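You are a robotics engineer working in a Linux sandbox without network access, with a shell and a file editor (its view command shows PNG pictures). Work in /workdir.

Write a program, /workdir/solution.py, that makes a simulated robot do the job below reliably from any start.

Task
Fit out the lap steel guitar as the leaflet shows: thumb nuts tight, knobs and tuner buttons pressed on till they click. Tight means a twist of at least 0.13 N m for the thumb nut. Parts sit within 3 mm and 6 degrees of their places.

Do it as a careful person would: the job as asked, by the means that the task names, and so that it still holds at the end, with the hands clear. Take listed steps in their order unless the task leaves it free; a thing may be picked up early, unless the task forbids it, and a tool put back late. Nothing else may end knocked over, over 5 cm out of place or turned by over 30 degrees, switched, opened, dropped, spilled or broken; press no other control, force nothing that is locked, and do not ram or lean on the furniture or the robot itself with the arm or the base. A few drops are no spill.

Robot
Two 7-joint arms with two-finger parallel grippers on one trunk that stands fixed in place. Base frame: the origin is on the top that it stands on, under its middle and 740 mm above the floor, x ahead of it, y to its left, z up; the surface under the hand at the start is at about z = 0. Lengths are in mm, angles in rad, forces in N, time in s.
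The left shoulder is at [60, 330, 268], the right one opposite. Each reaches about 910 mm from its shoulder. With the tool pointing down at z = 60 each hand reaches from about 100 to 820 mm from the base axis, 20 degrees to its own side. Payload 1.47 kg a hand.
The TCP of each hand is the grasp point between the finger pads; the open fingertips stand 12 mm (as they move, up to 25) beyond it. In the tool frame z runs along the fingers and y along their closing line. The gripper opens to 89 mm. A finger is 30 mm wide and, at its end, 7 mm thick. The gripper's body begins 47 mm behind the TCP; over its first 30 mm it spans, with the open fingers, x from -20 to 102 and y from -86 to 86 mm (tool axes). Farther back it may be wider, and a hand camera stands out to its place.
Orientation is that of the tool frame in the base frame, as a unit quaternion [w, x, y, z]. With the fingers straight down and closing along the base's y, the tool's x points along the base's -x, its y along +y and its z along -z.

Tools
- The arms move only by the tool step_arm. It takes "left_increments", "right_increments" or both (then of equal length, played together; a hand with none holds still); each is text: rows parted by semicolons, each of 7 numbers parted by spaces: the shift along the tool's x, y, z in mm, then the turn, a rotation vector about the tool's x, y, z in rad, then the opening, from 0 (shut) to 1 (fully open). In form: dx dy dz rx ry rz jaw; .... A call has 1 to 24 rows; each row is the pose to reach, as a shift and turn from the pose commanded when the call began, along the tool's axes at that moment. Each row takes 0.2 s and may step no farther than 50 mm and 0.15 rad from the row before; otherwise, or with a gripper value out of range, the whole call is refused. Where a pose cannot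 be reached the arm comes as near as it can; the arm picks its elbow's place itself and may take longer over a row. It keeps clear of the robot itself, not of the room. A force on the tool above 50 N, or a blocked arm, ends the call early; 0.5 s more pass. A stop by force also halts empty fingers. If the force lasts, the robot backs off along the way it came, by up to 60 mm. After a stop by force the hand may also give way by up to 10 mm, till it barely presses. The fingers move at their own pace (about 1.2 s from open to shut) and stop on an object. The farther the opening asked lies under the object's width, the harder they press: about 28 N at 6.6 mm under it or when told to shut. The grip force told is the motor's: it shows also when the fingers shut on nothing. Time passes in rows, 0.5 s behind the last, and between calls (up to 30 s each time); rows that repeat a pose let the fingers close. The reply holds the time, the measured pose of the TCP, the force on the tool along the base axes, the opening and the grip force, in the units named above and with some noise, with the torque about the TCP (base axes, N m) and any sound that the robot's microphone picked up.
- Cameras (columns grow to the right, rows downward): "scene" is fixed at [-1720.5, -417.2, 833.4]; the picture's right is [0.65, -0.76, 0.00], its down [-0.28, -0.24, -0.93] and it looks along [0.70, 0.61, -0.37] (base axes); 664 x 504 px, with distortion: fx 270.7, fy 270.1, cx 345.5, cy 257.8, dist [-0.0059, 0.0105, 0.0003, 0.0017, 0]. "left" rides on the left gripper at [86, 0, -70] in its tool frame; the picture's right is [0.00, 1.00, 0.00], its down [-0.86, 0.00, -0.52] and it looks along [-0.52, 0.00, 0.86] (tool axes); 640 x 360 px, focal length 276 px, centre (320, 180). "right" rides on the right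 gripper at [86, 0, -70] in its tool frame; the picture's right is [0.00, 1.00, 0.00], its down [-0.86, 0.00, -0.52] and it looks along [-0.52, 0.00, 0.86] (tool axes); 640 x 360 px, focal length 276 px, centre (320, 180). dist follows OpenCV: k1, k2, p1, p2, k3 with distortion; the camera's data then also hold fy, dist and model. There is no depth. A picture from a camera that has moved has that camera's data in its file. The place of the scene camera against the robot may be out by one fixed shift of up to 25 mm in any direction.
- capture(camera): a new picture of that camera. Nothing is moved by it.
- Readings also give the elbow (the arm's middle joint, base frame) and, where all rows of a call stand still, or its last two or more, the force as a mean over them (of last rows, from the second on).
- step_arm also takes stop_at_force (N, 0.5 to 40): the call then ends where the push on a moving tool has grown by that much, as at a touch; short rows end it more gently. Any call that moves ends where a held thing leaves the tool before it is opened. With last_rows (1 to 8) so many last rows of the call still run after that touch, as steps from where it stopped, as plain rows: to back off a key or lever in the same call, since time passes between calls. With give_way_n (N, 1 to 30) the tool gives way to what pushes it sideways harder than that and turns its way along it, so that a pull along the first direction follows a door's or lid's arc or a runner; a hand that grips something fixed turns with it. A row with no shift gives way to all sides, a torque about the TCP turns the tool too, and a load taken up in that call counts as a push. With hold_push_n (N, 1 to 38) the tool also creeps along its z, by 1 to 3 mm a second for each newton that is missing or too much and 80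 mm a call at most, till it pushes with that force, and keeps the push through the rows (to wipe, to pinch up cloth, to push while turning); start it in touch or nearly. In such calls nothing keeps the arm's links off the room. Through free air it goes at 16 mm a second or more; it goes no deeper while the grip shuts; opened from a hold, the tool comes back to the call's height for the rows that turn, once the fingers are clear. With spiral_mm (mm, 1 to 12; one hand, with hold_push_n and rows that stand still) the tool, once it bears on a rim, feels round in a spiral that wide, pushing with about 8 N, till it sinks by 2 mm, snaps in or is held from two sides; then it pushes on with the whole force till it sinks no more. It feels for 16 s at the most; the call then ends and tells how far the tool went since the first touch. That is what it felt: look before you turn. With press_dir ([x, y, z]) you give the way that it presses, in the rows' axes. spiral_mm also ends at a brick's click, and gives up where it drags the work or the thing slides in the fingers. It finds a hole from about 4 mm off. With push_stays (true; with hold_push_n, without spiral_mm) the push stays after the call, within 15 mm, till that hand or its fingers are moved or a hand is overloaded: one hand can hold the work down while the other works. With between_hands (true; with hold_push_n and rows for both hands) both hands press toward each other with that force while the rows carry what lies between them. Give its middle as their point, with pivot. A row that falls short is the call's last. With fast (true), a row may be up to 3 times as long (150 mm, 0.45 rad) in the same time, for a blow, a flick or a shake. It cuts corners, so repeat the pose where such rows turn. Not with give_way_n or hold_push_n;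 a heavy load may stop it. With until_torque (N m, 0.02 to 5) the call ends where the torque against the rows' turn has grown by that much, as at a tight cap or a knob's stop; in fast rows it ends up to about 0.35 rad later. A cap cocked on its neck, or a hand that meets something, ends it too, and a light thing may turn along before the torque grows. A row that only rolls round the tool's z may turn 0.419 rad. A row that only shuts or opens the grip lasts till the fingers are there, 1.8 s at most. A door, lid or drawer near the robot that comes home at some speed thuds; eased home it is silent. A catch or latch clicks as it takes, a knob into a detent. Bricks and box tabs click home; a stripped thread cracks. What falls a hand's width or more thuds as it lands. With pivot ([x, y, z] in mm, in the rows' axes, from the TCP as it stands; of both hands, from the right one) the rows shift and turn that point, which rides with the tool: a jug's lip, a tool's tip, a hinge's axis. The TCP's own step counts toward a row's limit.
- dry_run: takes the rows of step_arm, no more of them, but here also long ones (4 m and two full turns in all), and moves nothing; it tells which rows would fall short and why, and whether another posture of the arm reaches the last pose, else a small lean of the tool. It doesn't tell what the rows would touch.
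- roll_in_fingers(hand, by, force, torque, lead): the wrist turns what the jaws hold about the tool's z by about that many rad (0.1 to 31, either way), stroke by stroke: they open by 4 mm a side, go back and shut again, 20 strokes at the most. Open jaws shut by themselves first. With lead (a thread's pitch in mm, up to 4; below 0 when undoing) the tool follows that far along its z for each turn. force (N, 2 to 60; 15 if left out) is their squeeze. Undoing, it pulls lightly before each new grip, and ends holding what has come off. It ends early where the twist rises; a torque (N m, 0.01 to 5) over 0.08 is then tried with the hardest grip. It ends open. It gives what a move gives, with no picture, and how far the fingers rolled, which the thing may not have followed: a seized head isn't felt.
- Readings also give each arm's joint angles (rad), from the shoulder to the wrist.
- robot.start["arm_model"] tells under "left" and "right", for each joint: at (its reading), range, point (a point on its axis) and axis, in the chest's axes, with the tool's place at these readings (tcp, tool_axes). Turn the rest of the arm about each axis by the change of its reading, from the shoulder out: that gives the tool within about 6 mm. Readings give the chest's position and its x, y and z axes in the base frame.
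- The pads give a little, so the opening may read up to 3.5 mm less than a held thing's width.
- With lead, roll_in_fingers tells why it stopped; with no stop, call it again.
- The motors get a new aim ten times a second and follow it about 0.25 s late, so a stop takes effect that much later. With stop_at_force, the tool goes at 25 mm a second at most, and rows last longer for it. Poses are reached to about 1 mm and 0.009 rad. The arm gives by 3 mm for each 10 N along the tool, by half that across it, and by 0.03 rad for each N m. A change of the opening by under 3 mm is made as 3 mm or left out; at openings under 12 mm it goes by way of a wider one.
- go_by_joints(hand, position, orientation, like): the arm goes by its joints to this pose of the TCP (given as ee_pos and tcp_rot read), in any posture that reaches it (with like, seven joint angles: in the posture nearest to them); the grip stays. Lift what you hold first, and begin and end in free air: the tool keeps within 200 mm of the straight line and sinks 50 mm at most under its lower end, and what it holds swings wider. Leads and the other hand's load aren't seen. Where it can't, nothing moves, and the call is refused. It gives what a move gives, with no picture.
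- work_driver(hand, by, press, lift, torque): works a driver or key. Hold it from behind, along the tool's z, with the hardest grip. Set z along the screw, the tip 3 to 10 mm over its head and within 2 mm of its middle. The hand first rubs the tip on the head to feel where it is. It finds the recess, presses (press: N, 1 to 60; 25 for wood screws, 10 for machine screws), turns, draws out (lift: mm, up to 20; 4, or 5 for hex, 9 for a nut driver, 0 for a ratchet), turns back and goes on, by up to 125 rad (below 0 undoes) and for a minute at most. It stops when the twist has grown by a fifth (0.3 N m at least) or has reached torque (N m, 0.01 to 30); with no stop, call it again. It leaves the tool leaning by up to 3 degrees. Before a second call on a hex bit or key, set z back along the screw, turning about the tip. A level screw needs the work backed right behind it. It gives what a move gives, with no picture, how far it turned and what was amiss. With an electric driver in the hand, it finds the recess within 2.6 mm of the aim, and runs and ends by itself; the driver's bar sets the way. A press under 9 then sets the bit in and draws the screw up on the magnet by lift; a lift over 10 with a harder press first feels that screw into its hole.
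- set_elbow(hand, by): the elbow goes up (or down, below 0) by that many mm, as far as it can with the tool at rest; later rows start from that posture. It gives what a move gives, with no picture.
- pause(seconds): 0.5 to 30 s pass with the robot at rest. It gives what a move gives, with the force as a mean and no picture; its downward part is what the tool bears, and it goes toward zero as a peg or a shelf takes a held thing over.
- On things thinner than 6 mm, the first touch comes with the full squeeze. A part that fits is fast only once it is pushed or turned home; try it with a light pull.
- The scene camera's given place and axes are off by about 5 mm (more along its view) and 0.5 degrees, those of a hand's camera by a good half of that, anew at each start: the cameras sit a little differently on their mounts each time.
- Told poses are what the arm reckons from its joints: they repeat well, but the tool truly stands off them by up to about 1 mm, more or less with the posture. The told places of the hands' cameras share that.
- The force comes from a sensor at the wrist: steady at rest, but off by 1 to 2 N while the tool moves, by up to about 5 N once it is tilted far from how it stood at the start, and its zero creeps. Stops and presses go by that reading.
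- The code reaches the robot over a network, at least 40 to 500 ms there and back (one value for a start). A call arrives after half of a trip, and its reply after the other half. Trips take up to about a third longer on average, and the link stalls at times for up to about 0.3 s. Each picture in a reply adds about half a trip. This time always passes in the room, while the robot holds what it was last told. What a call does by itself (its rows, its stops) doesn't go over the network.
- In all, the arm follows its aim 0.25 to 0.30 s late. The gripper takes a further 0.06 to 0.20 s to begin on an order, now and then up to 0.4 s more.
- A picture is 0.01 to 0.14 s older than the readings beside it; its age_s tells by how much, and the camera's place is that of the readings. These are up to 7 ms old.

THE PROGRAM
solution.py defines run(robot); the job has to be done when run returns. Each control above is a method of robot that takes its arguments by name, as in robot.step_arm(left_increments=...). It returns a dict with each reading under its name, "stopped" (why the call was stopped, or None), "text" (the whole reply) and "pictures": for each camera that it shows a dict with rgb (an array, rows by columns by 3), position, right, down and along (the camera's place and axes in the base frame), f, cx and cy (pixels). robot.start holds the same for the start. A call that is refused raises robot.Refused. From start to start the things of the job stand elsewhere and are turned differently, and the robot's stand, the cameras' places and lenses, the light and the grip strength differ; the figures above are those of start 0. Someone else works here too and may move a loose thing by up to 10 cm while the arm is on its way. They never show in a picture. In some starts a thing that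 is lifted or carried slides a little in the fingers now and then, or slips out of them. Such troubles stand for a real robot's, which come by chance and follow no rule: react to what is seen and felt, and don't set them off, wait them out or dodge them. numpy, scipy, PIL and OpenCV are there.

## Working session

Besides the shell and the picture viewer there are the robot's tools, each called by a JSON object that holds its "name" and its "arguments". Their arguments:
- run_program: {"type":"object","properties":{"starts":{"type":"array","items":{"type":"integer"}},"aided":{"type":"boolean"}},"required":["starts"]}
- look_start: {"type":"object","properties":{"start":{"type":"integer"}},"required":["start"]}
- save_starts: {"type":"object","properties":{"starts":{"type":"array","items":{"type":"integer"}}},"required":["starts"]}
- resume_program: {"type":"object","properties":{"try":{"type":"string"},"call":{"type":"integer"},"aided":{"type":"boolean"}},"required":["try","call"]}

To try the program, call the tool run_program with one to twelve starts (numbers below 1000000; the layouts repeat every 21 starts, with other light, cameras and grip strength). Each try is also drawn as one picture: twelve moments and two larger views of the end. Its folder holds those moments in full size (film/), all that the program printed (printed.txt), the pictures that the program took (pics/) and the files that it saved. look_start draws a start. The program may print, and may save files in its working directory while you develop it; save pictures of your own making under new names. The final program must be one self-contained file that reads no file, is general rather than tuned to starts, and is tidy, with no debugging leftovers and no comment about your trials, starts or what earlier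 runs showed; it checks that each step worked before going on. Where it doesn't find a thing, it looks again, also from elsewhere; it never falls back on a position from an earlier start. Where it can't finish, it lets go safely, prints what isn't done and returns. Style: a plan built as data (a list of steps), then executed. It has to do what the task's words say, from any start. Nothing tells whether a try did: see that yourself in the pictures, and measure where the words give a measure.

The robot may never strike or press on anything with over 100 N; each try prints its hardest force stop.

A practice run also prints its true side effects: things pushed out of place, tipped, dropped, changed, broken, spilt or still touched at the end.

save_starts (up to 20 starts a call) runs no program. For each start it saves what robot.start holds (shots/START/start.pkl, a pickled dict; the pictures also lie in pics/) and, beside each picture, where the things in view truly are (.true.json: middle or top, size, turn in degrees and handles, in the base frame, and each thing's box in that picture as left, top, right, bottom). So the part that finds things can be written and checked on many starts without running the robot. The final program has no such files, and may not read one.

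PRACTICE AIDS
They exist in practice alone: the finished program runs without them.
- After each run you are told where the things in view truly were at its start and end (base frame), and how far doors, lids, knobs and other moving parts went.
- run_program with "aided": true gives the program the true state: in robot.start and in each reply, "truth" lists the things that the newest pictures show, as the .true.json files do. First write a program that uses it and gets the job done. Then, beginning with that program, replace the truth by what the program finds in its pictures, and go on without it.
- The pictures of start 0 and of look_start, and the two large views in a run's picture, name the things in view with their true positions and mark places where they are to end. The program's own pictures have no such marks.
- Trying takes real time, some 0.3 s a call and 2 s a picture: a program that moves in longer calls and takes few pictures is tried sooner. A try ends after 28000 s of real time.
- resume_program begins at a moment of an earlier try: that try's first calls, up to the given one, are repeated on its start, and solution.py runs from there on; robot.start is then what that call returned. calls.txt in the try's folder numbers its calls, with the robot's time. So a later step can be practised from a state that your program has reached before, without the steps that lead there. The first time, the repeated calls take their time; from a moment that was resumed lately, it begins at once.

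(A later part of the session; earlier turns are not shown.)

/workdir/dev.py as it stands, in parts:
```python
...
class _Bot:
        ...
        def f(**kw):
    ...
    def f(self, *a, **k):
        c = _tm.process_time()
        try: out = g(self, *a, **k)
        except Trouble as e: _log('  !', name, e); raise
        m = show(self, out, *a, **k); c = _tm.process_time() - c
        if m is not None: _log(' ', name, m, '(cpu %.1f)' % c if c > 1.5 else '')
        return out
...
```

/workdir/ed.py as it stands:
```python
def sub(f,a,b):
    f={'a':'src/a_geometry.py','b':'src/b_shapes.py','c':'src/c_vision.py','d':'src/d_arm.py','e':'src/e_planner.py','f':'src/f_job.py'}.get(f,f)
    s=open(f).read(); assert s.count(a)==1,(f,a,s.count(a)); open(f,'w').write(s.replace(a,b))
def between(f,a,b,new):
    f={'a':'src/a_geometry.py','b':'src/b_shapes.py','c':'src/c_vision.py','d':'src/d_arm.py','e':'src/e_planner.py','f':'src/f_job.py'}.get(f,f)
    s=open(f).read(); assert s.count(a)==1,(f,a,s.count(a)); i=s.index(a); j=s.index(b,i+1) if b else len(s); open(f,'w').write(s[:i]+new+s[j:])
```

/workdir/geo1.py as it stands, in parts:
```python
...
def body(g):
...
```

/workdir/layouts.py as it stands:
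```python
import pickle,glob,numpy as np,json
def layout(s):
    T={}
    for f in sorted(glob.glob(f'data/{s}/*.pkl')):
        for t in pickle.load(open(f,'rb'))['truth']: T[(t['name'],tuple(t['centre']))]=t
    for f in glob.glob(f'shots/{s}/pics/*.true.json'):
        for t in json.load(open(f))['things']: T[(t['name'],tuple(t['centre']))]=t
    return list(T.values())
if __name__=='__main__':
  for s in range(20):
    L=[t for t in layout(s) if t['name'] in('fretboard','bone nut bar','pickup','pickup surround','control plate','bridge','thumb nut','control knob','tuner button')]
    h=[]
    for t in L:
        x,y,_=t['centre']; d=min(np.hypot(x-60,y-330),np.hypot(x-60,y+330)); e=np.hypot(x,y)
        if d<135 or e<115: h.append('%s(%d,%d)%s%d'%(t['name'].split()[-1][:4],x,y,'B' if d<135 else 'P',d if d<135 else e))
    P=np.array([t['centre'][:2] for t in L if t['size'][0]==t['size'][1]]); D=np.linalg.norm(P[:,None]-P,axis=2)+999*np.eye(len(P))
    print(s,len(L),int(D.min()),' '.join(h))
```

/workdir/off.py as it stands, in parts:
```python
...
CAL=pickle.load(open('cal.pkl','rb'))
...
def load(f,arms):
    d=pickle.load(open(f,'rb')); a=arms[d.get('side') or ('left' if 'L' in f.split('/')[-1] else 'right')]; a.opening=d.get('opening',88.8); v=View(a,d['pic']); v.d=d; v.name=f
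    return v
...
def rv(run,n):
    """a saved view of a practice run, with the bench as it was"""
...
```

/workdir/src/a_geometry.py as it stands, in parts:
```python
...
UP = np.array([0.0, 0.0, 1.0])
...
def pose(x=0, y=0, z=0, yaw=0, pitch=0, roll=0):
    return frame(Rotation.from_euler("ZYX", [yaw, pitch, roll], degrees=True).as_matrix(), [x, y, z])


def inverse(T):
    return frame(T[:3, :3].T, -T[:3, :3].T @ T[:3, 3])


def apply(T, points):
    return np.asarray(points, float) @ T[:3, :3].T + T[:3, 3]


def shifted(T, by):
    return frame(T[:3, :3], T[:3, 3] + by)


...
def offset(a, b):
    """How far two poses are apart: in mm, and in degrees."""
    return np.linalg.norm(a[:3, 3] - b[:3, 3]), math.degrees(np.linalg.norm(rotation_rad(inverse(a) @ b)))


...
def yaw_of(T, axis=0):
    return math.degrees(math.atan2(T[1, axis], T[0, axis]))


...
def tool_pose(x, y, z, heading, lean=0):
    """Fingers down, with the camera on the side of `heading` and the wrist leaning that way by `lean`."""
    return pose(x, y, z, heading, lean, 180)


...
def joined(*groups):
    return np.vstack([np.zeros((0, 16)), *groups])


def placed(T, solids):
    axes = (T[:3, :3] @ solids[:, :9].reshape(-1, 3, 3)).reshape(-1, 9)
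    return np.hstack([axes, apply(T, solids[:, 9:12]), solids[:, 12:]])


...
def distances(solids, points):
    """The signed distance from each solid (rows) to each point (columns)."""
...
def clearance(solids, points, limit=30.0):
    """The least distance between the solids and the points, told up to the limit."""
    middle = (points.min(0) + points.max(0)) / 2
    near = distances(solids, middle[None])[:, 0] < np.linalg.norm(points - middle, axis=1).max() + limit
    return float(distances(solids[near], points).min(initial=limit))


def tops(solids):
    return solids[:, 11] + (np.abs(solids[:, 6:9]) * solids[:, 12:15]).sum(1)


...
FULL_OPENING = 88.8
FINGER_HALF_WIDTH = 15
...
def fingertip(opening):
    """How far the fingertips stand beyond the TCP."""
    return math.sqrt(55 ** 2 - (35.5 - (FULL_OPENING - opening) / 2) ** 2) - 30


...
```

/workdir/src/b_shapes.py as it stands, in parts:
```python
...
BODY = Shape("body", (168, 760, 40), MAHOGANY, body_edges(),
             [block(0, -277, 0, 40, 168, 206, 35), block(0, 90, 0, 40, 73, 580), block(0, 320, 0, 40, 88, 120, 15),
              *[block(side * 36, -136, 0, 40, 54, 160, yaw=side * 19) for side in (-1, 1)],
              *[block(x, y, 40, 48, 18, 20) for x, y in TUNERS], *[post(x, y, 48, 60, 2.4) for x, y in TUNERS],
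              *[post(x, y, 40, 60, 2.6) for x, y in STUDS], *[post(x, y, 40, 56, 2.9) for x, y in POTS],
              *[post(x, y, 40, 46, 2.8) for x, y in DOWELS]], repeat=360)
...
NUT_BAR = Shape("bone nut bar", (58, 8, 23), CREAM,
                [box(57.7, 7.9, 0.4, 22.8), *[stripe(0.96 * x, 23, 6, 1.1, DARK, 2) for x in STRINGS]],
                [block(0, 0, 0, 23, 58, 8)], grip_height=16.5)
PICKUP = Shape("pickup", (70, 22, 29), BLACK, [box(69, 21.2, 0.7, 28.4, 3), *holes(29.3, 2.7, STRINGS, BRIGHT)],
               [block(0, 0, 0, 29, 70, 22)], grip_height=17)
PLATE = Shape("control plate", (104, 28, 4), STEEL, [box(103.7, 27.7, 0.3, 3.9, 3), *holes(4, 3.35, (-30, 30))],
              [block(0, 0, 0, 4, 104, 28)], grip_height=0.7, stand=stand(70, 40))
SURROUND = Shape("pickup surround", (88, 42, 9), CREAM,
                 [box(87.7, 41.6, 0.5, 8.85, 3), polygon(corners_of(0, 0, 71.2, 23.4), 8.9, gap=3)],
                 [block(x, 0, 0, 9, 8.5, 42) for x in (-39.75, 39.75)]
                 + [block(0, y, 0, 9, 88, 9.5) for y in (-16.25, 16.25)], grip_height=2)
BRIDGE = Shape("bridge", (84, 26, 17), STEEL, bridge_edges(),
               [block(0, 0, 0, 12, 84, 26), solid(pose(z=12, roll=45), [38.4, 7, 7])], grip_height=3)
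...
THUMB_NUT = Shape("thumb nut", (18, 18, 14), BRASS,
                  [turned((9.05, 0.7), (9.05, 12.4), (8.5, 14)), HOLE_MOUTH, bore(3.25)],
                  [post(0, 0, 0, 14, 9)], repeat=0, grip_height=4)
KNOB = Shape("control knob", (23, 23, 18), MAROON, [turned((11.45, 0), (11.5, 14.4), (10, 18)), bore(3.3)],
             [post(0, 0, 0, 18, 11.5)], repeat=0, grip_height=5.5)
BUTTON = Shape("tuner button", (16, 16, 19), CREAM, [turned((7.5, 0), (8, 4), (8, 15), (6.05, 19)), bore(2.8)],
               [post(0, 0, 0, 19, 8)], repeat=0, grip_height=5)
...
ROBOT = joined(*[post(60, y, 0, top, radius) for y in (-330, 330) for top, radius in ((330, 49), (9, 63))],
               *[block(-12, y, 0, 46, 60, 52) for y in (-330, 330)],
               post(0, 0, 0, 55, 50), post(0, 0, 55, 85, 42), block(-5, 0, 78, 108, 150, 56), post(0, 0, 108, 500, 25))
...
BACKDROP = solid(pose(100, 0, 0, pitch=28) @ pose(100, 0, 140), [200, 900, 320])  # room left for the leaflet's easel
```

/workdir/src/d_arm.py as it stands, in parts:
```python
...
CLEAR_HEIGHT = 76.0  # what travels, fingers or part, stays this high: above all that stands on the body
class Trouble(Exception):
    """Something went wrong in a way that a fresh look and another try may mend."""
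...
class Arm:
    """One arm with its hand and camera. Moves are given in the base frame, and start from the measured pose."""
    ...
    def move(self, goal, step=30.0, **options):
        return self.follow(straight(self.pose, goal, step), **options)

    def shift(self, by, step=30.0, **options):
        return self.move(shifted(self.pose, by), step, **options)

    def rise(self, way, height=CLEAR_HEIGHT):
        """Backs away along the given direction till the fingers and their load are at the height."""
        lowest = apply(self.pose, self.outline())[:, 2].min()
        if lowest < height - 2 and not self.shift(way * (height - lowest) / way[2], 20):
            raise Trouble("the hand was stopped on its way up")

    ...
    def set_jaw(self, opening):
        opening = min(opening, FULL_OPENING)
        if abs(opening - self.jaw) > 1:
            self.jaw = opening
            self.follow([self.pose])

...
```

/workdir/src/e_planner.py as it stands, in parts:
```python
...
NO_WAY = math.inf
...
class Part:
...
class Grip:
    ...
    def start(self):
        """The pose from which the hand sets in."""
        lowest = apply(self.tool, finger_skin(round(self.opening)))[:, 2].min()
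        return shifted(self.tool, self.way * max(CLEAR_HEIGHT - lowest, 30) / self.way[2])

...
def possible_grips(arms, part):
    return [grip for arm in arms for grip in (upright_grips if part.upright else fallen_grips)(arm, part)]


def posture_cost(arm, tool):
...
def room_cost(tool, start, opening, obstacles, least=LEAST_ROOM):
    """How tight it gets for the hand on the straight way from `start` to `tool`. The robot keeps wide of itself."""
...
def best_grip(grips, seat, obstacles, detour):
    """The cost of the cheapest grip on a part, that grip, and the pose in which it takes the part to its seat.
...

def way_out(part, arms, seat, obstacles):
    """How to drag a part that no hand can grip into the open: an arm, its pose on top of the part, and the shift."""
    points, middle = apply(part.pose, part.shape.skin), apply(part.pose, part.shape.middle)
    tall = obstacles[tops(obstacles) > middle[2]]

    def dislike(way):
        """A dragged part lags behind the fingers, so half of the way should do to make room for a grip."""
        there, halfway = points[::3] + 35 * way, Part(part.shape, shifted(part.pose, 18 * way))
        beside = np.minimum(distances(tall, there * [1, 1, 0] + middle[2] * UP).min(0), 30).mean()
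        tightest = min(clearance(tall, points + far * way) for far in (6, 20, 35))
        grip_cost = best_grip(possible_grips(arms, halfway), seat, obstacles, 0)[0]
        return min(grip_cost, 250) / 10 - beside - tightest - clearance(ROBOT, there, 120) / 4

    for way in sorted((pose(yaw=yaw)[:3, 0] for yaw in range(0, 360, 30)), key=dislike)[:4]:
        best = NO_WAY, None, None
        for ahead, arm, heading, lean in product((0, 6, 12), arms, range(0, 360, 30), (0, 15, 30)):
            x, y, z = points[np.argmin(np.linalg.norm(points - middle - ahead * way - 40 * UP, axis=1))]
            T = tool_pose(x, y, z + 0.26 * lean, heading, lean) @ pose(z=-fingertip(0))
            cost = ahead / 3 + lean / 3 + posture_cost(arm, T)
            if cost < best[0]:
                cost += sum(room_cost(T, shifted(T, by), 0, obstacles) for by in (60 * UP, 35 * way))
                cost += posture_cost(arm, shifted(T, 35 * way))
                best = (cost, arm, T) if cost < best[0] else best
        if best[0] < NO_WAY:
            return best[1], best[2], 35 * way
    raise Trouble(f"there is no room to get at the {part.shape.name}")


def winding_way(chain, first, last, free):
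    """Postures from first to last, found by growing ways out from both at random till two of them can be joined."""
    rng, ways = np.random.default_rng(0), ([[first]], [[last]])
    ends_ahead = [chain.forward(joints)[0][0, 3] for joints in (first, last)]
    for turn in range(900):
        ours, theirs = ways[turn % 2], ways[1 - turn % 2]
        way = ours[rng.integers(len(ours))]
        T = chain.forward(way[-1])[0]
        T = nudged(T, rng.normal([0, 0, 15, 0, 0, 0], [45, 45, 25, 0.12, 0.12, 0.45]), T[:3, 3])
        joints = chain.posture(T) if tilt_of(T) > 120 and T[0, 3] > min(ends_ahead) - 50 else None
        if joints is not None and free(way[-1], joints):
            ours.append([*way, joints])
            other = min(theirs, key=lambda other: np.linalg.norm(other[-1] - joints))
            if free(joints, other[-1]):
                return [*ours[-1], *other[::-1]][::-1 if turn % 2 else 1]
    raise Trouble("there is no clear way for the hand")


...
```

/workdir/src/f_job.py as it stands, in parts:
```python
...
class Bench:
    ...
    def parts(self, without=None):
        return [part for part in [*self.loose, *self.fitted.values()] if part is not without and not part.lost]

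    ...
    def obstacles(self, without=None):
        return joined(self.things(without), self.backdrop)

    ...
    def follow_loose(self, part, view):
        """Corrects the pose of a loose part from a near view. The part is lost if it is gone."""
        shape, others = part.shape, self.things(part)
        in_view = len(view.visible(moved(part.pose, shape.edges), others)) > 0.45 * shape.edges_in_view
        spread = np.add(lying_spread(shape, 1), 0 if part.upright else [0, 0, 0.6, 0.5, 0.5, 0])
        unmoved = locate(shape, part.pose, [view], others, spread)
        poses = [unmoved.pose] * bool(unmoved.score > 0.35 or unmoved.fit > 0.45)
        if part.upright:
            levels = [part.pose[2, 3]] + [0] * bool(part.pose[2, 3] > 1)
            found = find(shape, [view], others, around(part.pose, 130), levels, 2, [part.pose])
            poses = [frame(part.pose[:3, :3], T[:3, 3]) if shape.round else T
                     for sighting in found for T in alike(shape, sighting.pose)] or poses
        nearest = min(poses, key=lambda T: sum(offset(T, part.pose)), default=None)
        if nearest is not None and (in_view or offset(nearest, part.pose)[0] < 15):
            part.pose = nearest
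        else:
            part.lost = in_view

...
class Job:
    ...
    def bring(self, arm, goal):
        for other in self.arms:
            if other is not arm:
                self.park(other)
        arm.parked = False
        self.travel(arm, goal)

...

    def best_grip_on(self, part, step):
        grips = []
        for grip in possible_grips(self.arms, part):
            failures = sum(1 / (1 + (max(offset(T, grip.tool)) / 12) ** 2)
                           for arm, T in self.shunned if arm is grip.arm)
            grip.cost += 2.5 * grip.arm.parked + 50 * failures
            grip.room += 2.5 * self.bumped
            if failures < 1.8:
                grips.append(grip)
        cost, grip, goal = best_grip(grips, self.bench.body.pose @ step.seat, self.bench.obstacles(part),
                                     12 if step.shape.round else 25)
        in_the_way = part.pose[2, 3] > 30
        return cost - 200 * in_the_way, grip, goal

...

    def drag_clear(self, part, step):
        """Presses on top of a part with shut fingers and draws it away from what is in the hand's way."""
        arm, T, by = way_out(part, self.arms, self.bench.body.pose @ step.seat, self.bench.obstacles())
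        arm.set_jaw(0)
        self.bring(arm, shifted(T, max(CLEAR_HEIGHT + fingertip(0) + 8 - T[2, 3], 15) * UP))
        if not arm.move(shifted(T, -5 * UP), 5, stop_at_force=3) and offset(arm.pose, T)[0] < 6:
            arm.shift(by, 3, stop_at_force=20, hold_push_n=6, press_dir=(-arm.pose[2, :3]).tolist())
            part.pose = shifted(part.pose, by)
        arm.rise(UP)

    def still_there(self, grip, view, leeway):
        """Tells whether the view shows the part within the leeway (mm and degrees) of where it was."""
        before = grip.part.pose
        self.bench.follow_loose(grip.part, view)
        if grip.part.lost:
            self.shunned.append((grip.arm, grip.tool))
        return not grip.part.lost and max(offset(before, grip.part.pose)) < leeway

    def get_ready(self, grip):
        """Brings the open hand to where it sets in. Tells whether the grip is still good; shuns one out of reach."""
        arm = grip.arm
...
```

```bash
cd /workdir && sed -n 1,267p src/a_geometry.py | grep -nE "^def |^[A-Z_, ]+ =" ; sed -n '/^def fingertip/,$p' src/a_geometry.py; grep -n "finger_skin\|PALM" src/*.py | head -20
```

```text
18:UP = np.array([0.0, 0.0, 1.0])
21:def frame(axes, place):
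22:    T = np.eye(4)
27:def pose(x=0, y=0, z=0, yaw=0, pitch=0, roll=0):
31:def inverse(T):
35:def apply(T, points):
39:def shifted(T, by):
43:def nudged(T, step, about):
49:def rotation_rad(T):
53:def offset(a, b):
58:def angle_between(a, b):
62:def yaw_of(T, axis=0):
66:def tilt_of(T):
70:def tool_pose(x, y, z, heading, lean=0):
79:def solid(T, size, radius=0):
83:def block(x, y, bottom, top, length, width, radius=0, yaw=0):
87:def post(x, y, bottom, top, radius):
91:def joined(*groups):
95:def placed(T, solids):
100:def swollen(solids, by):
104:def in_solid_axes(solids, points):
108:def distances(solids, points):
119:def clearance(solids, points, limit=30.0):
126:def tops(solids):
130:def hidden(solids, points, eye, margin=0.5):
142:def skin(solids, most=7, spacing=4.0):
160:DARK, BRIGHT = 1, -1
163:def line(a, b, faces=(UP, UP), outline=0, mark=0, gap=2.5):
171:def polygon(corners, z, mark=0, gap=2.5):
176:def corners_of(x, y, length, width):
180:def stripe(x, z, length, width, mark, gap):
186:def box(length, width, bottom, top, gap=2.5):
199:def ring(x, y, z, radius, count=12, faces=((0, 1), (0, 1)), outline=0, mark=0):
207:def flank(x, y, low, high, gap=1.5, facets=24):
219:def turned(*profile):
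227:def moved(T, edges):
235:FULL_OPENING = 88.8
236:FINGER_HALF_WIDTH = 15
237:CAMERA = pose(86, 0, -70, 90, 0, -31.15)
240:def fingertip(opening):
245:def finger_solids(opening):
259:PALM = joined(block(0, 0, -100, -47, 62, 102, 12), block(0, 0, -165, -100, 76, 102, 25),
262:PALM_SKIN = skin(PALM, 5)
266:def finger_skin(opening):
def fingertip(opening):
    """How far the fingertips stand beyond the TCP."""
    return math.sqrt(55 ** 2 - (35.5 - (FULL_OPENING - opening) / 2) ** 2) - 30


def finger_solids(opening):
    """The fingers and their links, in the tool frame."""
    tip, solids = fingertip(opening), []
    base = np.array([opening / 2 + 9, tip - 41])
    knuckle = np.array([48 + 0.32 * opening, -38 - 0.36 * opening]) + [-3, 0]
    link, (y, z) = knuckle - base, (knuckle + base) / 2
    for side in (-1, 1):
        solids += [block(0, side * (opening / 2 + 3.5), tip - 11, tip, 2 * FINGER_HALF_WIDTH, 7),
                   block(0, side * (opening / 2 + 6), tip - 44, tip - 11, 2 * FINGER_HALF_WIDTH + 1, 12),
                   solid(pose(0, side * y, z, roll=side * math.degrees(math.atan2(link[1], link[0]))),
                         [19, np.linalg.norm(link) + 20, 20])]
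    return joined(*solids)


PALM = joined(block(0, 0, -100, -47, 62, 102, 12), block(0, 0, -165, -100, 76, 102, 25),
              block(-45, 0, -122, -85, 26, 36), solid(pose(92, 0, -83, pitch=-31), [32, 32, 32]),
              block(55, 0, -110, -92, 60, 30), post(0, 0, -270, -165, 41))
PALM_SKIN = skin(PALM, 5)


@lru_cache(maxsize=None)
def finger_skin(opening):
    return skin(finger_solids(opening), 6, 6.0)
src/a_geometry.py:259:PALM = joined(block(0, 0, -100, -47, 62, 102, 12), block(0, 0, -165, -100, 76, 102, 25),
src/a_geometry.py:262:PALM_SKIN = skin(PALM, 5)
src/a_geometry.py:266:def finger_skin(opening):
src/d_arm.py:145:        return np.vstack([finger_skin(round(self.opening))[::3], *load])
src/e_planner.py:56:        lowest = apply(self.tool, finger_skin(round(self.opening)))[:, 2].min()
src/e_planner.py:62:                   apply(T @ self.hold, finger_skin(round(self.width)))[:, 2].min() - 0.7)
src/e_planner.py:157:    fingers, palm = apply(tool, finger_skin(round(opening))), apply(tool, PALM_SKIN)
src/e_planner.py:311:    fingers, palm = arm.outline(), PALM_SKIN[::2]
src/f_job.py:230:        hands = [placed(other.pose, PALM) for other in self.arms if other is not arm]
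```

```bash
cd /workdir && ls runs/040_start7/v24*.pkl runs/040_start2/v3[12]*.pkl && cat > t_tight.py <<'EOF'
from off import *
import types
def case(run,n,T,s):
    v=rv(run,n); b=v.b
    rob=types.SimpleNamespace(start=pickle.load(open(f'shots/{s}/start.pkl','rb'))); arms=[Arm(rob,k) for k in('left','right')]
    b.loose=[p for p in b.loose if not(p.shape is THUMB_NUT and np.linalg.norm(p.pose[:2,3]-T[:2,3])<15)]
    me=Part(THUMB_NUT,T); ob=b.obstacles()
    return arms,b,me,ob
if __name__=='__main__':
  for run,n,s in(('040_start7',246,7),('040_start2',320,2)):
    T=pickle.load(open(glob.glob(f'runs/{run}/e{n}.pkl')[0],'rb'))['T']
    if s==7: T=pose(*T[:2,3])
    n2=max(int(f[-7:-4]) for f in glob.glob(f'runs/{run}/v*.pkl') if int(f[-7:-4])<=n)
    arms,b,me,ob=case(run,n2,T,s)
    print(run,'body',b.body.pose[:3,3],yaw_of(b.body.pose),'nut in body frame',(inverse(b.body.pose)@T)[:3,3],'axis',(inverse(b.body.pose)@T)[:3,2])
    pts=apply(T,THUMB_NUT.skin)
    print(' gap body',clearance(b.body.solids,pts),[(p.shape.name,round(clearance(p.solids,pts,60),1)) for p in b.parts() if clearance(p.solids,pts,60)<60],'scenery',clearance(b.scenery,pts,60))
    seat=b.body.pose@pose(-30,-337,52)
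    t0=time.time(); print(best_grip(possible_grips(arms,me),seat,ob,12)[0],time.time()-t0,len(possible_grips(arms,me)))
EOF
python3 t_tight.py
```

```text
runs/040_start2/v311.pkl
runs/040_start2/v313.pkl
runs/040_start2/v315.pkl
runs/040_start2/v317.pkl
runs/040_start2/v319.pkl
runs/040_start2/v325.pkl
runs/040_start2/v327.pkl
runs/040_start2/v329.pkl
runs/040_start7/v241.pkl
runs/040_start7/v243.pkl
runs/040_start7/v245.pkl
040_start7 body [321.9    4.88  -0.18] -0.11729138362543672 nut in body frame [-51.43 -64.93   0.18] axis [0. 0. 1.]
 gap body 1.8145579693244542 [('fretboard', 41.0), ('pickup', 54.1)] scenery 60.0
inf 1.0791761875152588 312
040_start2 body [372.62  54.97   0.06] -0.1515566230503877 nut in body frame [ -73.95 -370.14    8.45] axis [-0.38 -0.92  0.04]
 gap body -1.965370175579011 [('bridge', 42.4)] scenery 60.0
inf 0.5054876804351807 216
```

```bash
cd /workdir && cp -r src src_bak7 && cat ed.py && sed -n 66,160p src/a_geometry.py && grep -n "def lying_spread" -A8 src/c_vision.py
```

```text
def sub(f,a,b):
    f={'a':'src/a_geometry.py','b':'src/b_shapes.py','c':'src/c_vision.py','d':'src/d_arm.py','e':'src/e_planner.py','f':'src/f_job.py'}.get(f,f)
    s=open(f).read(); assert s.count(a)==1,(f,a,s.count(a)); open(f,'w').write(s.replace(a,b))
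def between(f,a,b,new):
    f={'a':'src/a_geometry.py','b':'src/b_shapes.py','c':'src/c_vision.py','d':'src/d_arm.py','e':'src/e_planner.py','f':'src/f_job.py'}.get(f,f)
    s=open(f).read(); assert s.count(a)==1,(f,a,s.count(a)); i=s.index(a); j=s.index(b,i+1) if b else len(s); open(f,'w').write(s[:i]+new+s[j:])
def tilt_of(T):
    return angle_between(T[:3, 2], UP)


def tool_pose(x, y, z, heading, lean=0):
    """Fingers down, with the camera on the side of `heading` and the wrist leaning that way by `lean`."""
    return pose(x, y, z, heading, lean, 180)


# ------------------------------------------------------------------------------------------------------ solids
# A solid is a row: its axes (9), middle (3), half sizes (3) and the radius of its upright corners (1).


def solid(T, size, radius=0):
    return np.r_[T[:3, :3].ravel(), T[:3, 3], np.divide(size, 2), radius][None]


def block(x, y, bottom, top, length, width, radius=0, yaw=0):
    return solid(pose(x, y, (bottom + top) / 2, yaw), [length, width, top - bottom], radius)


def post(x, y, bottom, top, radius):
    return block(x, y, bottom, top, 2 * radius, 2 * radius, radius)


def joined(*groups):
    return np.vstack([np.zeros((0, 16)), *groups])


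def placed(T, solids):
    axes = (T[:3, :3] @ solids[:, :9].reshape(-1, 3, 3)).reshape(-1, 9)
    return np.hstack([axes, apply(T, solids[:, 9:12]), solids[:, 12:]])


def swollen(solids, by):
    return solids + np.r_[np.zeros(12), [by] * 4]


def in_solid_axes(solids, points):
    return (points[None] - solids[:, None, 9:12]) @ solids[:, :9].reshape(-1, 3, 3)


def distances(solids, points):
    """The signed distance from each solid (rows) to each point (columns)."""
    radius = solids[:, 15:]
    x, y, z = np.moveaxis(np.abs(in_solid_axes(solids, points)) - solids[:, None, 12:15], 2, 0)

    def corner(a, b):
        return np.hypot(np.maximum(a, 0), np.maximum(b, 0)) + np.minimum(np.maximum(a, b), 0)

    return corner(corner(x + radius, y + radius) - radius, z)


def clearance(solids, points, limit=30.0):
    """The least distance between the solids and the points, told up to the limit."""
    middle = (points.min(0) + points.max(0)) / 2
    near = distances(solids, middle[None])[:, 0] < np.linalg.norm(points - middle, axis=1).max() + limit
    return float(distances(solids[near], points).min(initial=limit))


def tops(solids):
    return solids[:, 11] + (np.abs(solids[:, 6:9]) * solids[:, 12:15]).sum(1)


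def hidden(solids, points, eye, margin=0.5):
    """Which points the solids hide from the eye. Round solids count as eight-sided."""
    sides = np.array([[1, 0, 0], [0, 1, 0], [0, 0, 1], [0.7071, 0.7071, 0], [0.7071, -0.7071, 0]]).T
    slant = (solids[:, 12:14].sum(1) - 2 * solids[:, 15]) * 0.7071 + solids[:, 15]
    half = np.column_stack([solids[:, 12:15], slant, slant])[:, None] + margin
    start = in_solid_axes(solids, eye[None]) @ sides
    way = in_solid_axes(solids, points) @ sides - start + 1e-9
    a, b = (-half - start) / way, (half - start) / way
    enters, leaves = np.minimum(a, b).max(2), np.maximum(a, b).min(2)
    return ((enters < leaves) & (leaves > 0) & (enters < 1 - 2 / np.linalg.norm(points - eye, axis=1))).any(0)


def skin(solids, most=7, spacing=4.0):
    """Points spread over the surfaces of the solids."""
    points = []
    for row in solids:
        half, radius = row[12:15], row[15]
        counts = np.clip(np.ceil(2 * half / spacing).astype(int) + 1, 2, most)
        grid = np.stack(np.meshgrid(*[np.linspace(-1, 1, n) for n in counts]), -1).reshape(-1, 3)
        grid = grid[np.abs(grid).max(1) > 0.999] * half
        over = np.sign(grid[:, :2]) * np.maximum(np.abs(grid[:, :2]) - (half[:2] - radius), 0)
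        grid[:, :2] -= over * np.maximum(1 - radius / (np.linalg.norm(over, axis=1, keepdims=True) + 1e-9), 0)
        points.append(grid @ row[:9].reshape(3, 3).T + row[9:12])
    return np.vstack(points)


# ------------------------------------------------------------------------------------------------------- edges
# An edge point is a row: its place (3), its direction (3), the normals of the two faces that meet there (6),
# whether it shows only on the outline (1), and whether it bounds a dark (1) or a bright (-1) mark, or neither (0).

DARK, BRIGHT = 1, -1
239:def lying_spread(shape, doubt):
240-    """The spread of a guess for a shape that lies flat and may be off by about `doubt` mm."""
241-    return [doubt, doubt, 0.05, 0.01, 0.01, 0.01 if shape.round else min(6.0, 120 * doubt / max(shape.size))]
242-
243-
244-def find(shape, views, others, area, levels, count=1, hints=()):
245-    """The best sightings of a shape that stands upright in the area, at any of the levels, or near any of `hints`."""
246-    masks = [view.uncovered(others[tops(others) > min(levels) + 4]) for view in views]
247-    tries = count + 3 + len(views) // 2
```

```bash
cd /workdir && python3 - <<'EOF'
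from ed import *
between('e','def way_out(','def winding_way','''def pinch_out(part, arms, obstacles, failures):
    """How to draw a part out of a tight spot with the pads' edges: an arm, its pose and opening, and the shift."""
    points, middle = apply(part.pose, part.shape.skin), apply(part.pose, part.shape.middle)
    tall, best = obstacles[tops(obstacles) > middle[2]], (NO_WAY, None)
    for heading, turn in product(range(0, 360, 10), (0, 180)):
        facing = pose(*middle[:2], 0, heading)
        x, y, z = apply(inverse(facing), points).T
        width, by, height = np.ptp(y), 35 * facing[:3, 0], max(z.min(), 0) + 2
        edge = min(x[y > y.max() - 0.7].max(), x[y < y.min() + 0.7].max()) - 5
        if width + 7 < FULL_OPENING:
            T = facing @ tool_pose(edge + FINGER_HALF_WIDTH, y.min() + width / 2, height + fingertip(width), turn)
            tight = sum(room_cost(T, shifted(T, way), width + 7, obstacles) for way in (60 * UP, by))
            tight += 30 - clearance(tall, points + by)
            for arm in arms if tight < best[0] else ():
                cost = tight + 50 * failures(arm, T) + posture_cost(arm, T) + posture_cost(arm, shifted(T, by))
                best = (cost, (arm, T, width + 7, by)) if cost < best[0] else best
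    return best[1] if best[1] and failures(*best[1][:2]) < 1.8 else None


def slide_out(part, arms, seat, obstacles, failures):
    """The same for shut fingers that bear on top of the part."""
    points, middle = apply(part.pose, part.shape.skin), apply(part.pose, part.shape.middle)
    tall = obstacles[tops(obstacles) > middle[2]]

    def dislike(way):
        """A dragged part lags behind the fingers, so half of the way should do to make room for a grip."""
        there, halfway = points[::3] + 35 * way, Part(part.shape, shifted(part.pose, 18 * way))
        beside = np.minimum(distances(tall, there * [1, 1, 0] + middle[2] * UP).min(0), 30).mean()
        tightest = min(clearance(tall, points + far * way) for far in (6, 20, 35))
        grip_cost = best_grip(possible_grips(arms, halfway), seat, obstacles, 0)[0]
        return min(grip_cost, 250) / 10 - beside - tightest - clearance(ROBOT, there, 120) / 4

    for way in sorted((pose(yaw=yaw)[:3, 0] for yaw in range(0, 360, 30)), key=dislike)[:4]:
        best = NO_WAY, None, None
        for ahead, arm, heading, lean in product((0, 6, 12), arms, range(0, 360, 30), (0, 15, 30)):
            x, y, z = points[np.argmin(np.linalg.norm(points - middle - ahead * way - 40 * UP, axis=1))]
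            T = tool_pose(x, y, z + 0.26 * lean, heading, lean) @ pose(z=-fingertip(0))
            cost = ahead / 3 + lean / 3 + 50 * failures(arm, T) + posture_cost(arm, T)
            if cost < best[0]:
                cost += sum(room_cost(T, shifted(T, by), 0, obstacles) for by in (60 * UP, 35 * way))
                cost += posture_cost(arm, shifted(T, 35 * way))
                best = (cost, arm, T) if cost < best[0] else best
        if best[0] < NO_WAY:
            return best[1], best[2], 0, 35 * way
    raise Trouble(f"there is no room to get at the {part.shape.name}")


''')
between('f','    def best_grip_on(','            grip.cost += 2.5','''    def failures(self, arm, T):
        """About how often the hand has failed in this step at poses like T."""
        return sum(1 / (1 + (max(offset(shunned, T)) / 12) ** 2) for other, shunned in self.shunned if other is arm)

    def best_grip_on(self, part, step):
        grips = []
        for grip in possible_grips(self.arms, part):
            failures = self.failures(grip.arm, grip.tool)
''')
between('f','    def drag_clear(','    def still_there','''    def drag_clear(self, part, step):
        """Draws a part away from what is in the hand's way: pinched if that can be, else by bearing on its top."""
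        obstacles, seat = self.bench.obstacles(), self.bench.body.pose @ step.seat
        arm, T, opening, by = (pinch_out(part, self.arms, obstacles, self.failures)
                               or slide_out(part, self.arms, seat, obstacles, self.failures))
        self.shunned.append((arm, T))
        arm.set_jaw(opening)
        self.bring(arm, shifted(T, max(CLEAR_HEIGHT + fingertip(0) + 8 - T[2, 3], 15) * UP))
        if opening and arm.move(T, 5, stop_at_force=3):
            arm.set_jaw(max(opening - 20, 0))
            arm.shift(by + UP, 5, stop_at_force=10)
            arm.shift((fingertip(arm.opening) + 2 - arm.pose[2, 3]) * UP, 5, stop_at_force=3)
            arm.set_jaw(opening)
            part.pose = shifted(part.pose, arm.pose[:3, 3] - T[:3, 3])
        elif not opening and not arm.move(shifted(T, -5 * UP), 5, stop_at_force=3) and offset(arm.pose, T)[0] < 6:
            arm.shift(by, 3, stop_at_force=20, hold_push_n=6, press_dir=(-arm.pose[2, :3]).tolist())
            part.pose = shifted(part.pose, by)
        arm.rise(UP)

''')
sub('f',"[0, 0, 0.6, 0.5, 0.5, 0])","[0, 0, 0.1, 0.5, 0.5, 0])")
EOF
cat > t_wall.py <<'EOF'
from off import *
import types
SEATS={NUT_BAR:pose(0,245,32),PICKUP:pose(0,-273,26),PLATE:pose(64,-247,40,90),SURROUND:pose(0,-273,40),BRIDGE:pose(0,-337,40),THUMB_NUT:pose(30,-337,52),KNOB:pose(64,-217,45),BUTTON:pose(28,321,49)}
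rng=np.random.default_rng(int(sys.argv[1]))
def lying(sh,x,y,z,yaw,roll,pitch=0):
    T=pose(0,0,0,yaw,pitch,roll); P=apply(T,sh.skin); return shifted(T,np.r_[np.array([x,y])-apply(T,sh.middle)[:2],z-P[:,2].min()])
res={}
for sh,roll in [(BUTTON,0),(BUTTON,90),(THUMB_NUT,0),(THUMB_NUT,90),(KNOB,0),(KNOB,90),(PICKUP,0),(PICKUP,90),(NUT_BAR,90),(BRIDGE,0),(SURROUND,0),(PLATE,0)]*int(sys.argv[2]):
    s=int(rng.integers(20))
    rob=types.SimpleNamespace(start=pickle.load(open(f'shots/{s}/start.pkl','rb'))); arms=[Arm(rob,k) for k in('left','right')]
    B=CAL[s][0]; ob=joined(ROBOT,placed(B,joined(BODY.solids,BACKDROP))); seat=B@SEATS[sh]
    y=rng.uniform(-380,380); yaw=rng.uniform(0,360); gap=rng.uniform(0,3)
    for x in np.arange(-180,0,.5):
        T=lying(sh,*apply(B,[x,y,0])[:2],0,yaw,roll)
        if clearance(ob[len(ROBOT):],apply(T,sh.skin))<gap: break
    me=Part(sh,T); t0=time.time()
    c,g,goal=best_grip(possible_grips(arms,me),seat,ob,12)
    out='grip'
    if g is None:
        t0=time.time(); p=pinch_out(me,arms,ob,lambda a,T:0); t0=time.time()-t0
        out='NONE' if p is None else 'pinch'
        if p:
            c,g,goal=best_grip(possible_grips(arms,Part(sh,shifted(T,p[3]))),seat,ob,12); out+='' if g else '-stuck'
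        print(sh.name,roll,'x %.0f y %.0f yaw %.0f gap %.1f'%(x,y,yaw,gap),out,'%.1fs'%t0,flush=True)
    res.setdefault((sh.name,roll),[]).append(out)
for k,v in res.items(): print(k,{o:v.count(o) for o in set(v)})
EOF
(timeout 500 python3 t_wall.py 1 10 > o1.txt 2>&1 &) ; timeout 500 python3 t_wall.py 2 10 > o2.txt 2>&1; sleep 20; tail -n 12 o1.txt o2.txt; grep -h -E "NONE|stuck" o1.txt o2.txt | grep -v "^("; grep -h pinch o1.txt | head -5
```

```text
==> o1.txt <==
('tuner button', 0) {'pinch': 5, 'grip': 2, 'NONE': 3}
('tuner button', 90) {'pinch': 5, 'grip': 3, 'NONE': 2}
('thumb nut', 0) {'pinch': 6, 'grip': 4}
('thumb nut', 90) {'pinch': 8, 'grip': 1, 'NONE': 1}
('control knob', 0) {'pinch': 1, 'grip': 9}
('control knob', 90) {'pinch': 3, 'grip': 4, 'NONE': 3}
('pickup', 0) {'pinch': 1, 'grip': 9}
('pickup', 90) {'grip': 9, 'NONE': 1}
('bone nut bar', 90) {'pinch': 2, 'grip': 8}
('bridge', 0) {'grip': 9, 'NONE': 1}
('pickup surround', 0) {'grip': 8, 'NONE': 2}
('control plate', 0) {'grip': 9, 'NONE': 1}

==> o2.txt <==
('tuner button', 0) {'grip': 3, 'NONE': 1, 'pinch': 6}
('tuner button', 90) {'NONE': 5, 'pinch': 5}
('thumb nut', 0) {'grip': 5, 'pinch': 5}
('thumb nut', 90) {'grip': 2, 'NONE': 3, 'pinch': 5}
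('control knob', 0) {'pinch': 1, 'NONE': 3, 'grip': 6}
('control knob', 90) {'pinch': 4, 'grip': 5, 'NONE': 1}
('pickup', 0) {'pinch': 1, 'NONE': 1, 'grip': 8}
('pickup', 90) {'grip': 10}
('bone nut bar', 90) {'pinch': 1, 'grip': 9}
('bridge', 0) {'NONE': 4, 'grip': 6}
('pickup surround', 0) {'NONE': 3, 'grip': 7}
('control plate', 0) {'NONE': 2, 'grip': 8}
tuner button 0 x -54 y 342 yaw 52 gap 2.8 NONE 0.2s
bridge 0 x -58 y 94 yaw 280 gap 1.8 NONE 0.1s
control plate 0 x -104 y -193 yaw 277 gap 0.6 NONE 0.0s
tuner button 0 x -92 y -332 yaw 297 gap 0.5 NONE 0.1s
control knob 90 x -60 y 279 yaw 228 gap 2.4 NONE 0.2s
pickup surround 0 x -72 y 275 yaw 264 gap 1.8 NONE 0.0s
control knob 90 x -98 y -345 yaw 63 gap 0.6 NONE 0.1s
tuner button 90 x -97 y -330 yaw 60 gap 0.8 NONE 0.1s
pickup 90 x -106 y -340 yaw 76 gap 0.4 NONE 0.1s
tuner button 0 x -94 y -284 yaw 290 gap 2.5 NONE 0.1s
tuner button 90 x -96 y -245 yaw 226 gap 0.6 NONE 0.1s
thumb nut 90 x -96 y -304 yaw 172 gap 1.9 NONE 0.1s
control knob 90 x -50 y 239 yaw 168 gap 0.8 NONE 0.1s
pickup surround 0 x -118 y -310 yaw 76 gap 3.0 NONE 0.0s
control knob 0 x -96 y -220 yaw 159 gap 0.9 NONE 0.2s
pickup 0 x -105 y -335 yaw 75 gap 1.7 NONE 0.1s
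pickup surround 0 x -108 y -315 yaw 92 gap 1.9 NONE 0.0s
control plate 0 x -64 y 350 yaw 256 gap 2.2 NONE 0.1s
tuner button 90 x -86 y -155 yaw 234 gap 2.9 NONE 0.1s
thumb nut 90 x -54 y 314 yaw 265 gap 2.6 NONE 0.2s
control knob 0 x -98 y -231 yaw 24 gap 2.5 NONE 0.2s
bridge 0 x -60 y 298 yaw 88 gap 1.4 NONE 0.1s
tuner button 90 x -94 y -178 yaw 4 gap 2.7 NONE 0.2s
control knob 90 x -98 y -204 yaw 24 gap 0.5 NONE 0.1s
bridge 0 x -84 y -111 yaw 232 gap 0.7 NONE 0.0s
tuner button 90 x -90 y -177 yaw 264 gap 0.2 NONE 0.1s
control plate 0 x -92 y -144 yaw 261 gap 0.3 NONE 0.0s
tuner button 90 x -49 y 239 yaw 247 gap 1.1 NONE 0.1s
bridge 0 x -58 y 266 yaw 277 gap 2.0 NONE 0.1s
pickup surround 0 x -66 y 121 yaw 80 gap 2.4 NONE 0.0s
tuner button 0 x -47 y 175 yaw 39 gap 2.6 NONE 0.1s
thumb nut 90 x -94 y -271 yaw 109 gap 1.1 NONE 0.1s
control knob 0 x -98 y -281 yaw 67 gap 2.3 NONE 0.1s
bridge 0 x -58 y 320 yaw 92 gap 0.5 NONE 0.1s
pickup surround 0 x -115 y -225 yaw 80 gap 2.4 NONE 0.0s
tuner button 90 x -88 y -372 yaw 70 gap 0.0 NONE 0.1s
thumb nut 90 x -97 y -226 yaw 197 gap 2.8 NONE 0.1s
thumb nut 0 x -48 y 38 yaw 10 gap 2.3 pinch 0.1s
thumb nut 90 x -49 y 29 yaw 119 gap 2.4 pinch 0.1s
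tuner button 0 x -90 y -182 yaw 302 gap 1.5 pinch 0.1s
thumb nut 0 x -46 y 139 yaw 283 gap 0.6 pinch 0.1s
thumb nut 90 x -46 y 230 yaw 69 gap 0.2 pinch 0.1s
```

```bash
cd /workdir && cat > t_wall2.py <<'EOF'
from off import *
import types
for s,sh,x,y,roll,yaw in((3,BUTTON,-47,175,0,39),(3,BUTTON,-94,-284,0,290),(3,KNOB,-98,-281,0,67),(5,BUTTON,-94,-284,0,290)):
    rob=types.SimpleNamespace(start=pickle.load(open(f'shots/{s}/start.pkl','rb'))); arms=[Arm(rob,k) for k in('left','right')]
    B=CAL[s][0]; ob=joined(ROBOT,placed(B,joined(BODY.solids,BACKDROP)))
    P=pose(*apply(B,[x,y,0])[:2],0,yaw); points=apply(P,sh.skin); print(sh.name,P[:3,3],'body yaw',yaw_of(B))
    for heading in (170,180,190):
      for turn in (0,180):
        facing = pose(*P[:2,3], 0, heading)
        x_, y_, z = apply(inverse(facing), points).T
        width, by, height = np.ptp(y_), 35 * facing[:3, 0], max(z.min(), 0) + 2
        edge = min(x_[y_ > y_.max() - 0.7].max(), x_[y_ < y_.min() + 0.7].max()) - 5
        T = facing @ tool_pose(edge + FINGER_HALF_WIDTH, y_.min() + width / 2, height + fingertip(width), turn)
        print(' ',heading,turn,'edge %.1f'%edge,[round(room_cost(T, shifted(T, way), width + 7, ob),1) for way in (60 * UP, by)],[(round(posture_cost(a,T),1),round(posture_cost(a,shifted(T,by)),1)) for a in arms])
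EOF
python3 t_wall2.py
```

```text
tuner button [274.78 280.5    0.  ] body yaw -0.014981795980780525
  170 0 edge -3.0 [3.8, 124.5] [(np.float64(8.1), inf), (np.float64(8.8), inf)]
  170 180 edge -3.0 [3.8, 3.8] [(np.float64(6.9), inf), (np.float64(8.6), inf)]
  180 0 edge -3.3 [0.2, 92.5] [(np.float64(7.5), inf), (np.float64(8.7), inf)]
  180 180 edge -3.3 [0.2, 0.2] [(np.float64(4.3), inf), (np.float64(8.4), inf)]
  190 0 edge -4.7 [6.7, 19.9] [(np.float64(5.4), inf), (np.float64(8.3), inf)]
  190 180 edge -4.7 [6.7, 6.7] [(np.float64(4.2), inf), (np.float64(7.9), inf)]
tuner button [ 227.66 -178.48    0.  ] body yaw -0.014981795980780525
  170 0 edge -4.5 [inf, inf] [(np.float64(3.8), np.float64(7.4)), (np.float64(1.1), np.float64(8.8))]
  170 180 edge -4.5 [inf, inf] [(np.float64(3.3), np.float64(7.0)), (np.float64(0.5), np.float64(6.8))]
  180 0 edge -2.3 [0.1, 0.1] [(np.float64(4.4), np.float64(8.9)), (np.float64(6.7), inf)]
  180 180 edge -2.3 [0.1, 0.1] [(np.float64(4.1), np.float64(8.7)), (np.float64(2.1), inf)]
  190 0 edge -3.6 [5.6, 5.6] [(np.float64(4.4), inf), (np.float64(7.5), inf)]
  190 180 edge -3.6 [5.6, 5.6] [(np.float64(4.3), inf), (np.float64(4.3), inf)]
control knob [ 223.66 -175.48    0.  ] body yaw -0.014981795980780525
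  170 0 edge -2.4 [0.4, 0.4] [(np.float64(4.1), np.float64(7.6)), (np.float64(3.0), np.float64(8.6))]
  170 180 edge -2.4 [0.4, 0.4] [(np.float64(3.6), np.float64(7.1)), (np.float64(2.2), np.float64(6.8))]
  180 0 edge -4.1 [0.0, 0.0] [(np.float64(4.2), np.float64(8.7)), (np.float64(3.2), inf)]
  180 180 edge -4.1 [0.0, 0.0] [(np.float64(3.9), np.float64(8.4)), (np.float64(2.1), inf)]
  190 0 edge -2.6 [0.5, 0.5] [(np.float64(4.6), inf), (np.float64(7.4), inf)]
  190 180 edge -2.6 [0.5, 0.5] [(np.float64(4.5), inf), (np.float64(4.3), inf)]
tuner button [ 277.62 -228.57    0.  ] body yaw -0.015891250816218446
  170 0 edge -4.5 [inf, inf] [(np.float64(3.0), np.float64(8.0)), (np.float64(1.3), np.float64(7.5))]
  170 180 edge -4.5 [inf, inf] [(np.float64(2.5), np.float64(7.5)), (np.float64(0.3), np.float64(6.6))]
  180 0 edge -2.3 [0.1, 0.1] [(np.float64(3.6), np.float64(9.4)), (np.float64(2.1), np.float64(7.6))]
  180 180 edge -2.3 [0.1, 0.1] [(np.float64(3.2), np.float64(9.1)), (np.float64(0.2), np.float64(6.7))]
  190 0 edge -3.6 [5.6, 13.5] [(np.float64(3.4), np.float64(10.0)), (np.float64(2.9), np.float64(9.3))]
  190 180 edge -3.6 [5.6, 5.6] [(np.float64(3.2), np.float64(9.8)), (np.float64(0.1), np.float64(6.8))]
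```

```bash
cd /workdir && python3 - <<'EOF'
from ed import *
between('e','def pinch_out(','def slide_out','''def pinch_out(part, arms, obstacles, failures):
    """How to draw a part out of a tight spot with the pads' edges: an arm, its pose and opening, and the shift."""
    points, middle = apply(part.pose, part.shape.skin), apply(part.pose, part.shape.middle)
    tall, best = obstacles[tops(obstacles) > middle[2]], (NO_WAY, None)
    for heading, turn, aside in product(range(0, 360, 6), (0, 180), (0, 50, -50)):
        facing = pose(*middle[:2], 0, heading)
        x, y, z = apply(inverse(facing), points).T
        width, by, height = np.ptp(y), 24 * pose(yaw=heading + aside)[:3, 0], max(z.min(), 0) + 2
        edge = min(x[y > y.max() - 0.7].max(), x[y < y.min() + 0.7].max()) - 5
        if width + 7 < FULL_OPENING:
            T = facing @ tool_pose(edge + FINGER_HALF_WIDTH, y.min() + width / 2, height + fingertip(width), turn)
            tight = sum(room_cost(T, shifted(T, way), width + 7, obstacles) for way in (60 * UP, by))
            tight += 30 - clearance(tall, points + by)
            for arm in arms if tight < best[0] else ():
                cost = tight + 50 * failures(arm, T) + posture_cost(arm, T) + posture_cost(arm, shifted(T, by))
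                best = (cost, (arm, T, width + 7, by)) if cost < best[0] else best
    return best[1] if best[1] and failures(*best[1][:2]) < 1.8 else None


''')
EOF
sed -i "s/print(sh.name,roll,'x %.0f y %.0f yaw %.0f gap %.1f'%(x,y,yaw,gap)/print(sh.name,roll,'x %.0f y %.0f yaw %.0f gap %.1f d %.0f'%(x,y,yaw,gap,min(math.dist(T[:2,3],(60,k)) for k in(330,-330)))/" t_wall.py
(timeout 500 python3 t_wall.py 1 10 > o1.txt 2>&1 &) ; timeout 500 python3 t_wall.py 2 10 > o2.txt 2>&1; sleep 20; tail -n 12 o1.txt o2.txt; grep -h -E "NONE|stuck" o1.txt o2.txt | grep -v "^("; grep -h pinch o1.txt | head -5
```

```text
==> o1.txt <==
('tuner button', 0) {'grip': 2, 'pinch': 5, 'NONE': 3}
('tuner button', 90) {'grip': 3, 'pinch': 7}
('thumb nut', 0) {'grip': 4, 'pinch': 6}
('thumb nut', 90) {'grip': 1, 'pinch': 7, 'NONE': 2}
('control knob', 0) {'grip': 9, 'pinch': 1}
('control knob', 90) {'grip': 4, 'pinch': 6}
('pickup', 0) {'grip': 9, 'pinch': 1}
('pickup', 90) {'grip': 9, 'NONE': 1}
('bone nut bar', 90) {'grip': 8, 'pinch': 2}
('bridge', 0) {'grip': 9, 'NONE': 1}
('pickup surround', 0) {'grip': 8, 'NONE': 2}
('control plate', 0) {'grip': 9, 'pinch': 1}

==> o2.txt <==
('tuner button', 0) {'grip': 3, 'pinch': 7}
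('tuner button', 90) {'NONE': 1, 'pinch': 9}
('thumb nut', 0) {'grip': 5, 'pinch': 5}
('thumb nut', 90) {'grip': 2, 'NONE': 1, 'pinch': 7}
('control knob', 0) {'grip': 6, 'NONE': 1, 'pinch': 3}
('control knob', 90) {'grip': 5, 'pinch': 5}
('pickup', 0) {'grip': 8, 'NONE': 1, 'pinch': 1}
('pickup', 90) {'grip': 10}
('bone nut bar', 90) {'grip': 9, 'pinch': 1}
('bridge', 0) {'grip': 6, 'NONE': 4}
('pickup surround', 0) {'grip': 7, 'NONE': 3}
('control plate', 0) {'grip': 8, 'NONE': 2}
tuner button 0 x -54 y 342 yaw 52 gap 2.8 d 208 NONE 0.9s
bridge 0 x -58 y 94 yaw 280 gap 1.8 d 242 NONE 0.2s
thumb nut 90 x -46 y 230 yaw 69 gap 0.2 d 296 NONE 0.4s
pickup surround 0 x -72 y 275 yaw 264 gap 1.8 d 240 NONE 0.3s
pickup 90 x -106 y -340 yaw 76 gap 0.4 d 141 NONE 0.8s
tuner button 0 x -94 y -284 yaw 290 gap 2.5 d 175 NONE 0.6s
tuner button 0 x -47 y 253 yaw 129 gap 2.8 d 266 NONE 0.8s
thumb nut 90 x -96 y -304 yaw 172 gap 1.9 d 167 NONE 0.5s
pickup surround 0 x -118 y -310 yaw 76 gap 3.0 d 145 NONE 0.2s
pickup 0 x -105 y -335 yaw 75 gap 1.7 d 156 NONE 0.6s
pickup surround 0 x -108 y -315 yaw 92 gap 1.9 d 207 NONE 0.2s
control plate 0 x -64 y 350 yaw 256 gap 2.2 d 258 NONE 0.3s
bridge 0 x -60 y 298 yaw 88 gap 1.4 d 253 NONE 0.4s
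bridge 0 x -84 y -111 yaw 232 gap 0.7 d 286 NONE 0.3s
control plate 0 x -92 y -144 yaw 261 gap 0.3 d 262 NONE 0.2s
bridge 0 x -58 y 266 yaw 277 gap 2.0 d 212 NONE 0.4s
pickup surround 0 x -66 y 121 yaw 80 gap 2.4 d 353 NONE 0.2s
control knob 0 x -98 y -281 yaw 67 gap 2.3 d 173 NONE 0.6s
bridge 0 x -58 y 320 yaw 92 gap 0.5 d 259 NONE 0.4s
pickup surround 0 x -115 y -225 yaw 80 gap 2.4 d 254 NONE 0.2s
tuner button 90 x -88 y -372 yaw 70 gap 0.0 d 168 NONE 0.8s
thumb nut 90 x -97 y -226 yaw 197 gap 2.8 d 196 NONE 0.6s
thumb nut 0 x -48 y 38 yaw 10 gap 2.3 d 355 pinch 0.5s
thumb nut 90 x -49 y 29 yaw 119 gap 2.4 d 403 pinch 0.4s
tuner button 0 x -90 y -182 yaw 302 gap 1.5 d 300 pinch 0.4s
thumb nut 0 x -46 y 139 yaw 283 gap 0.6 d 355 pinch 0.4s
control knob 90 x -94 y -172 yaw 3 gap 1.9 d 250 pinch 0.5s
```

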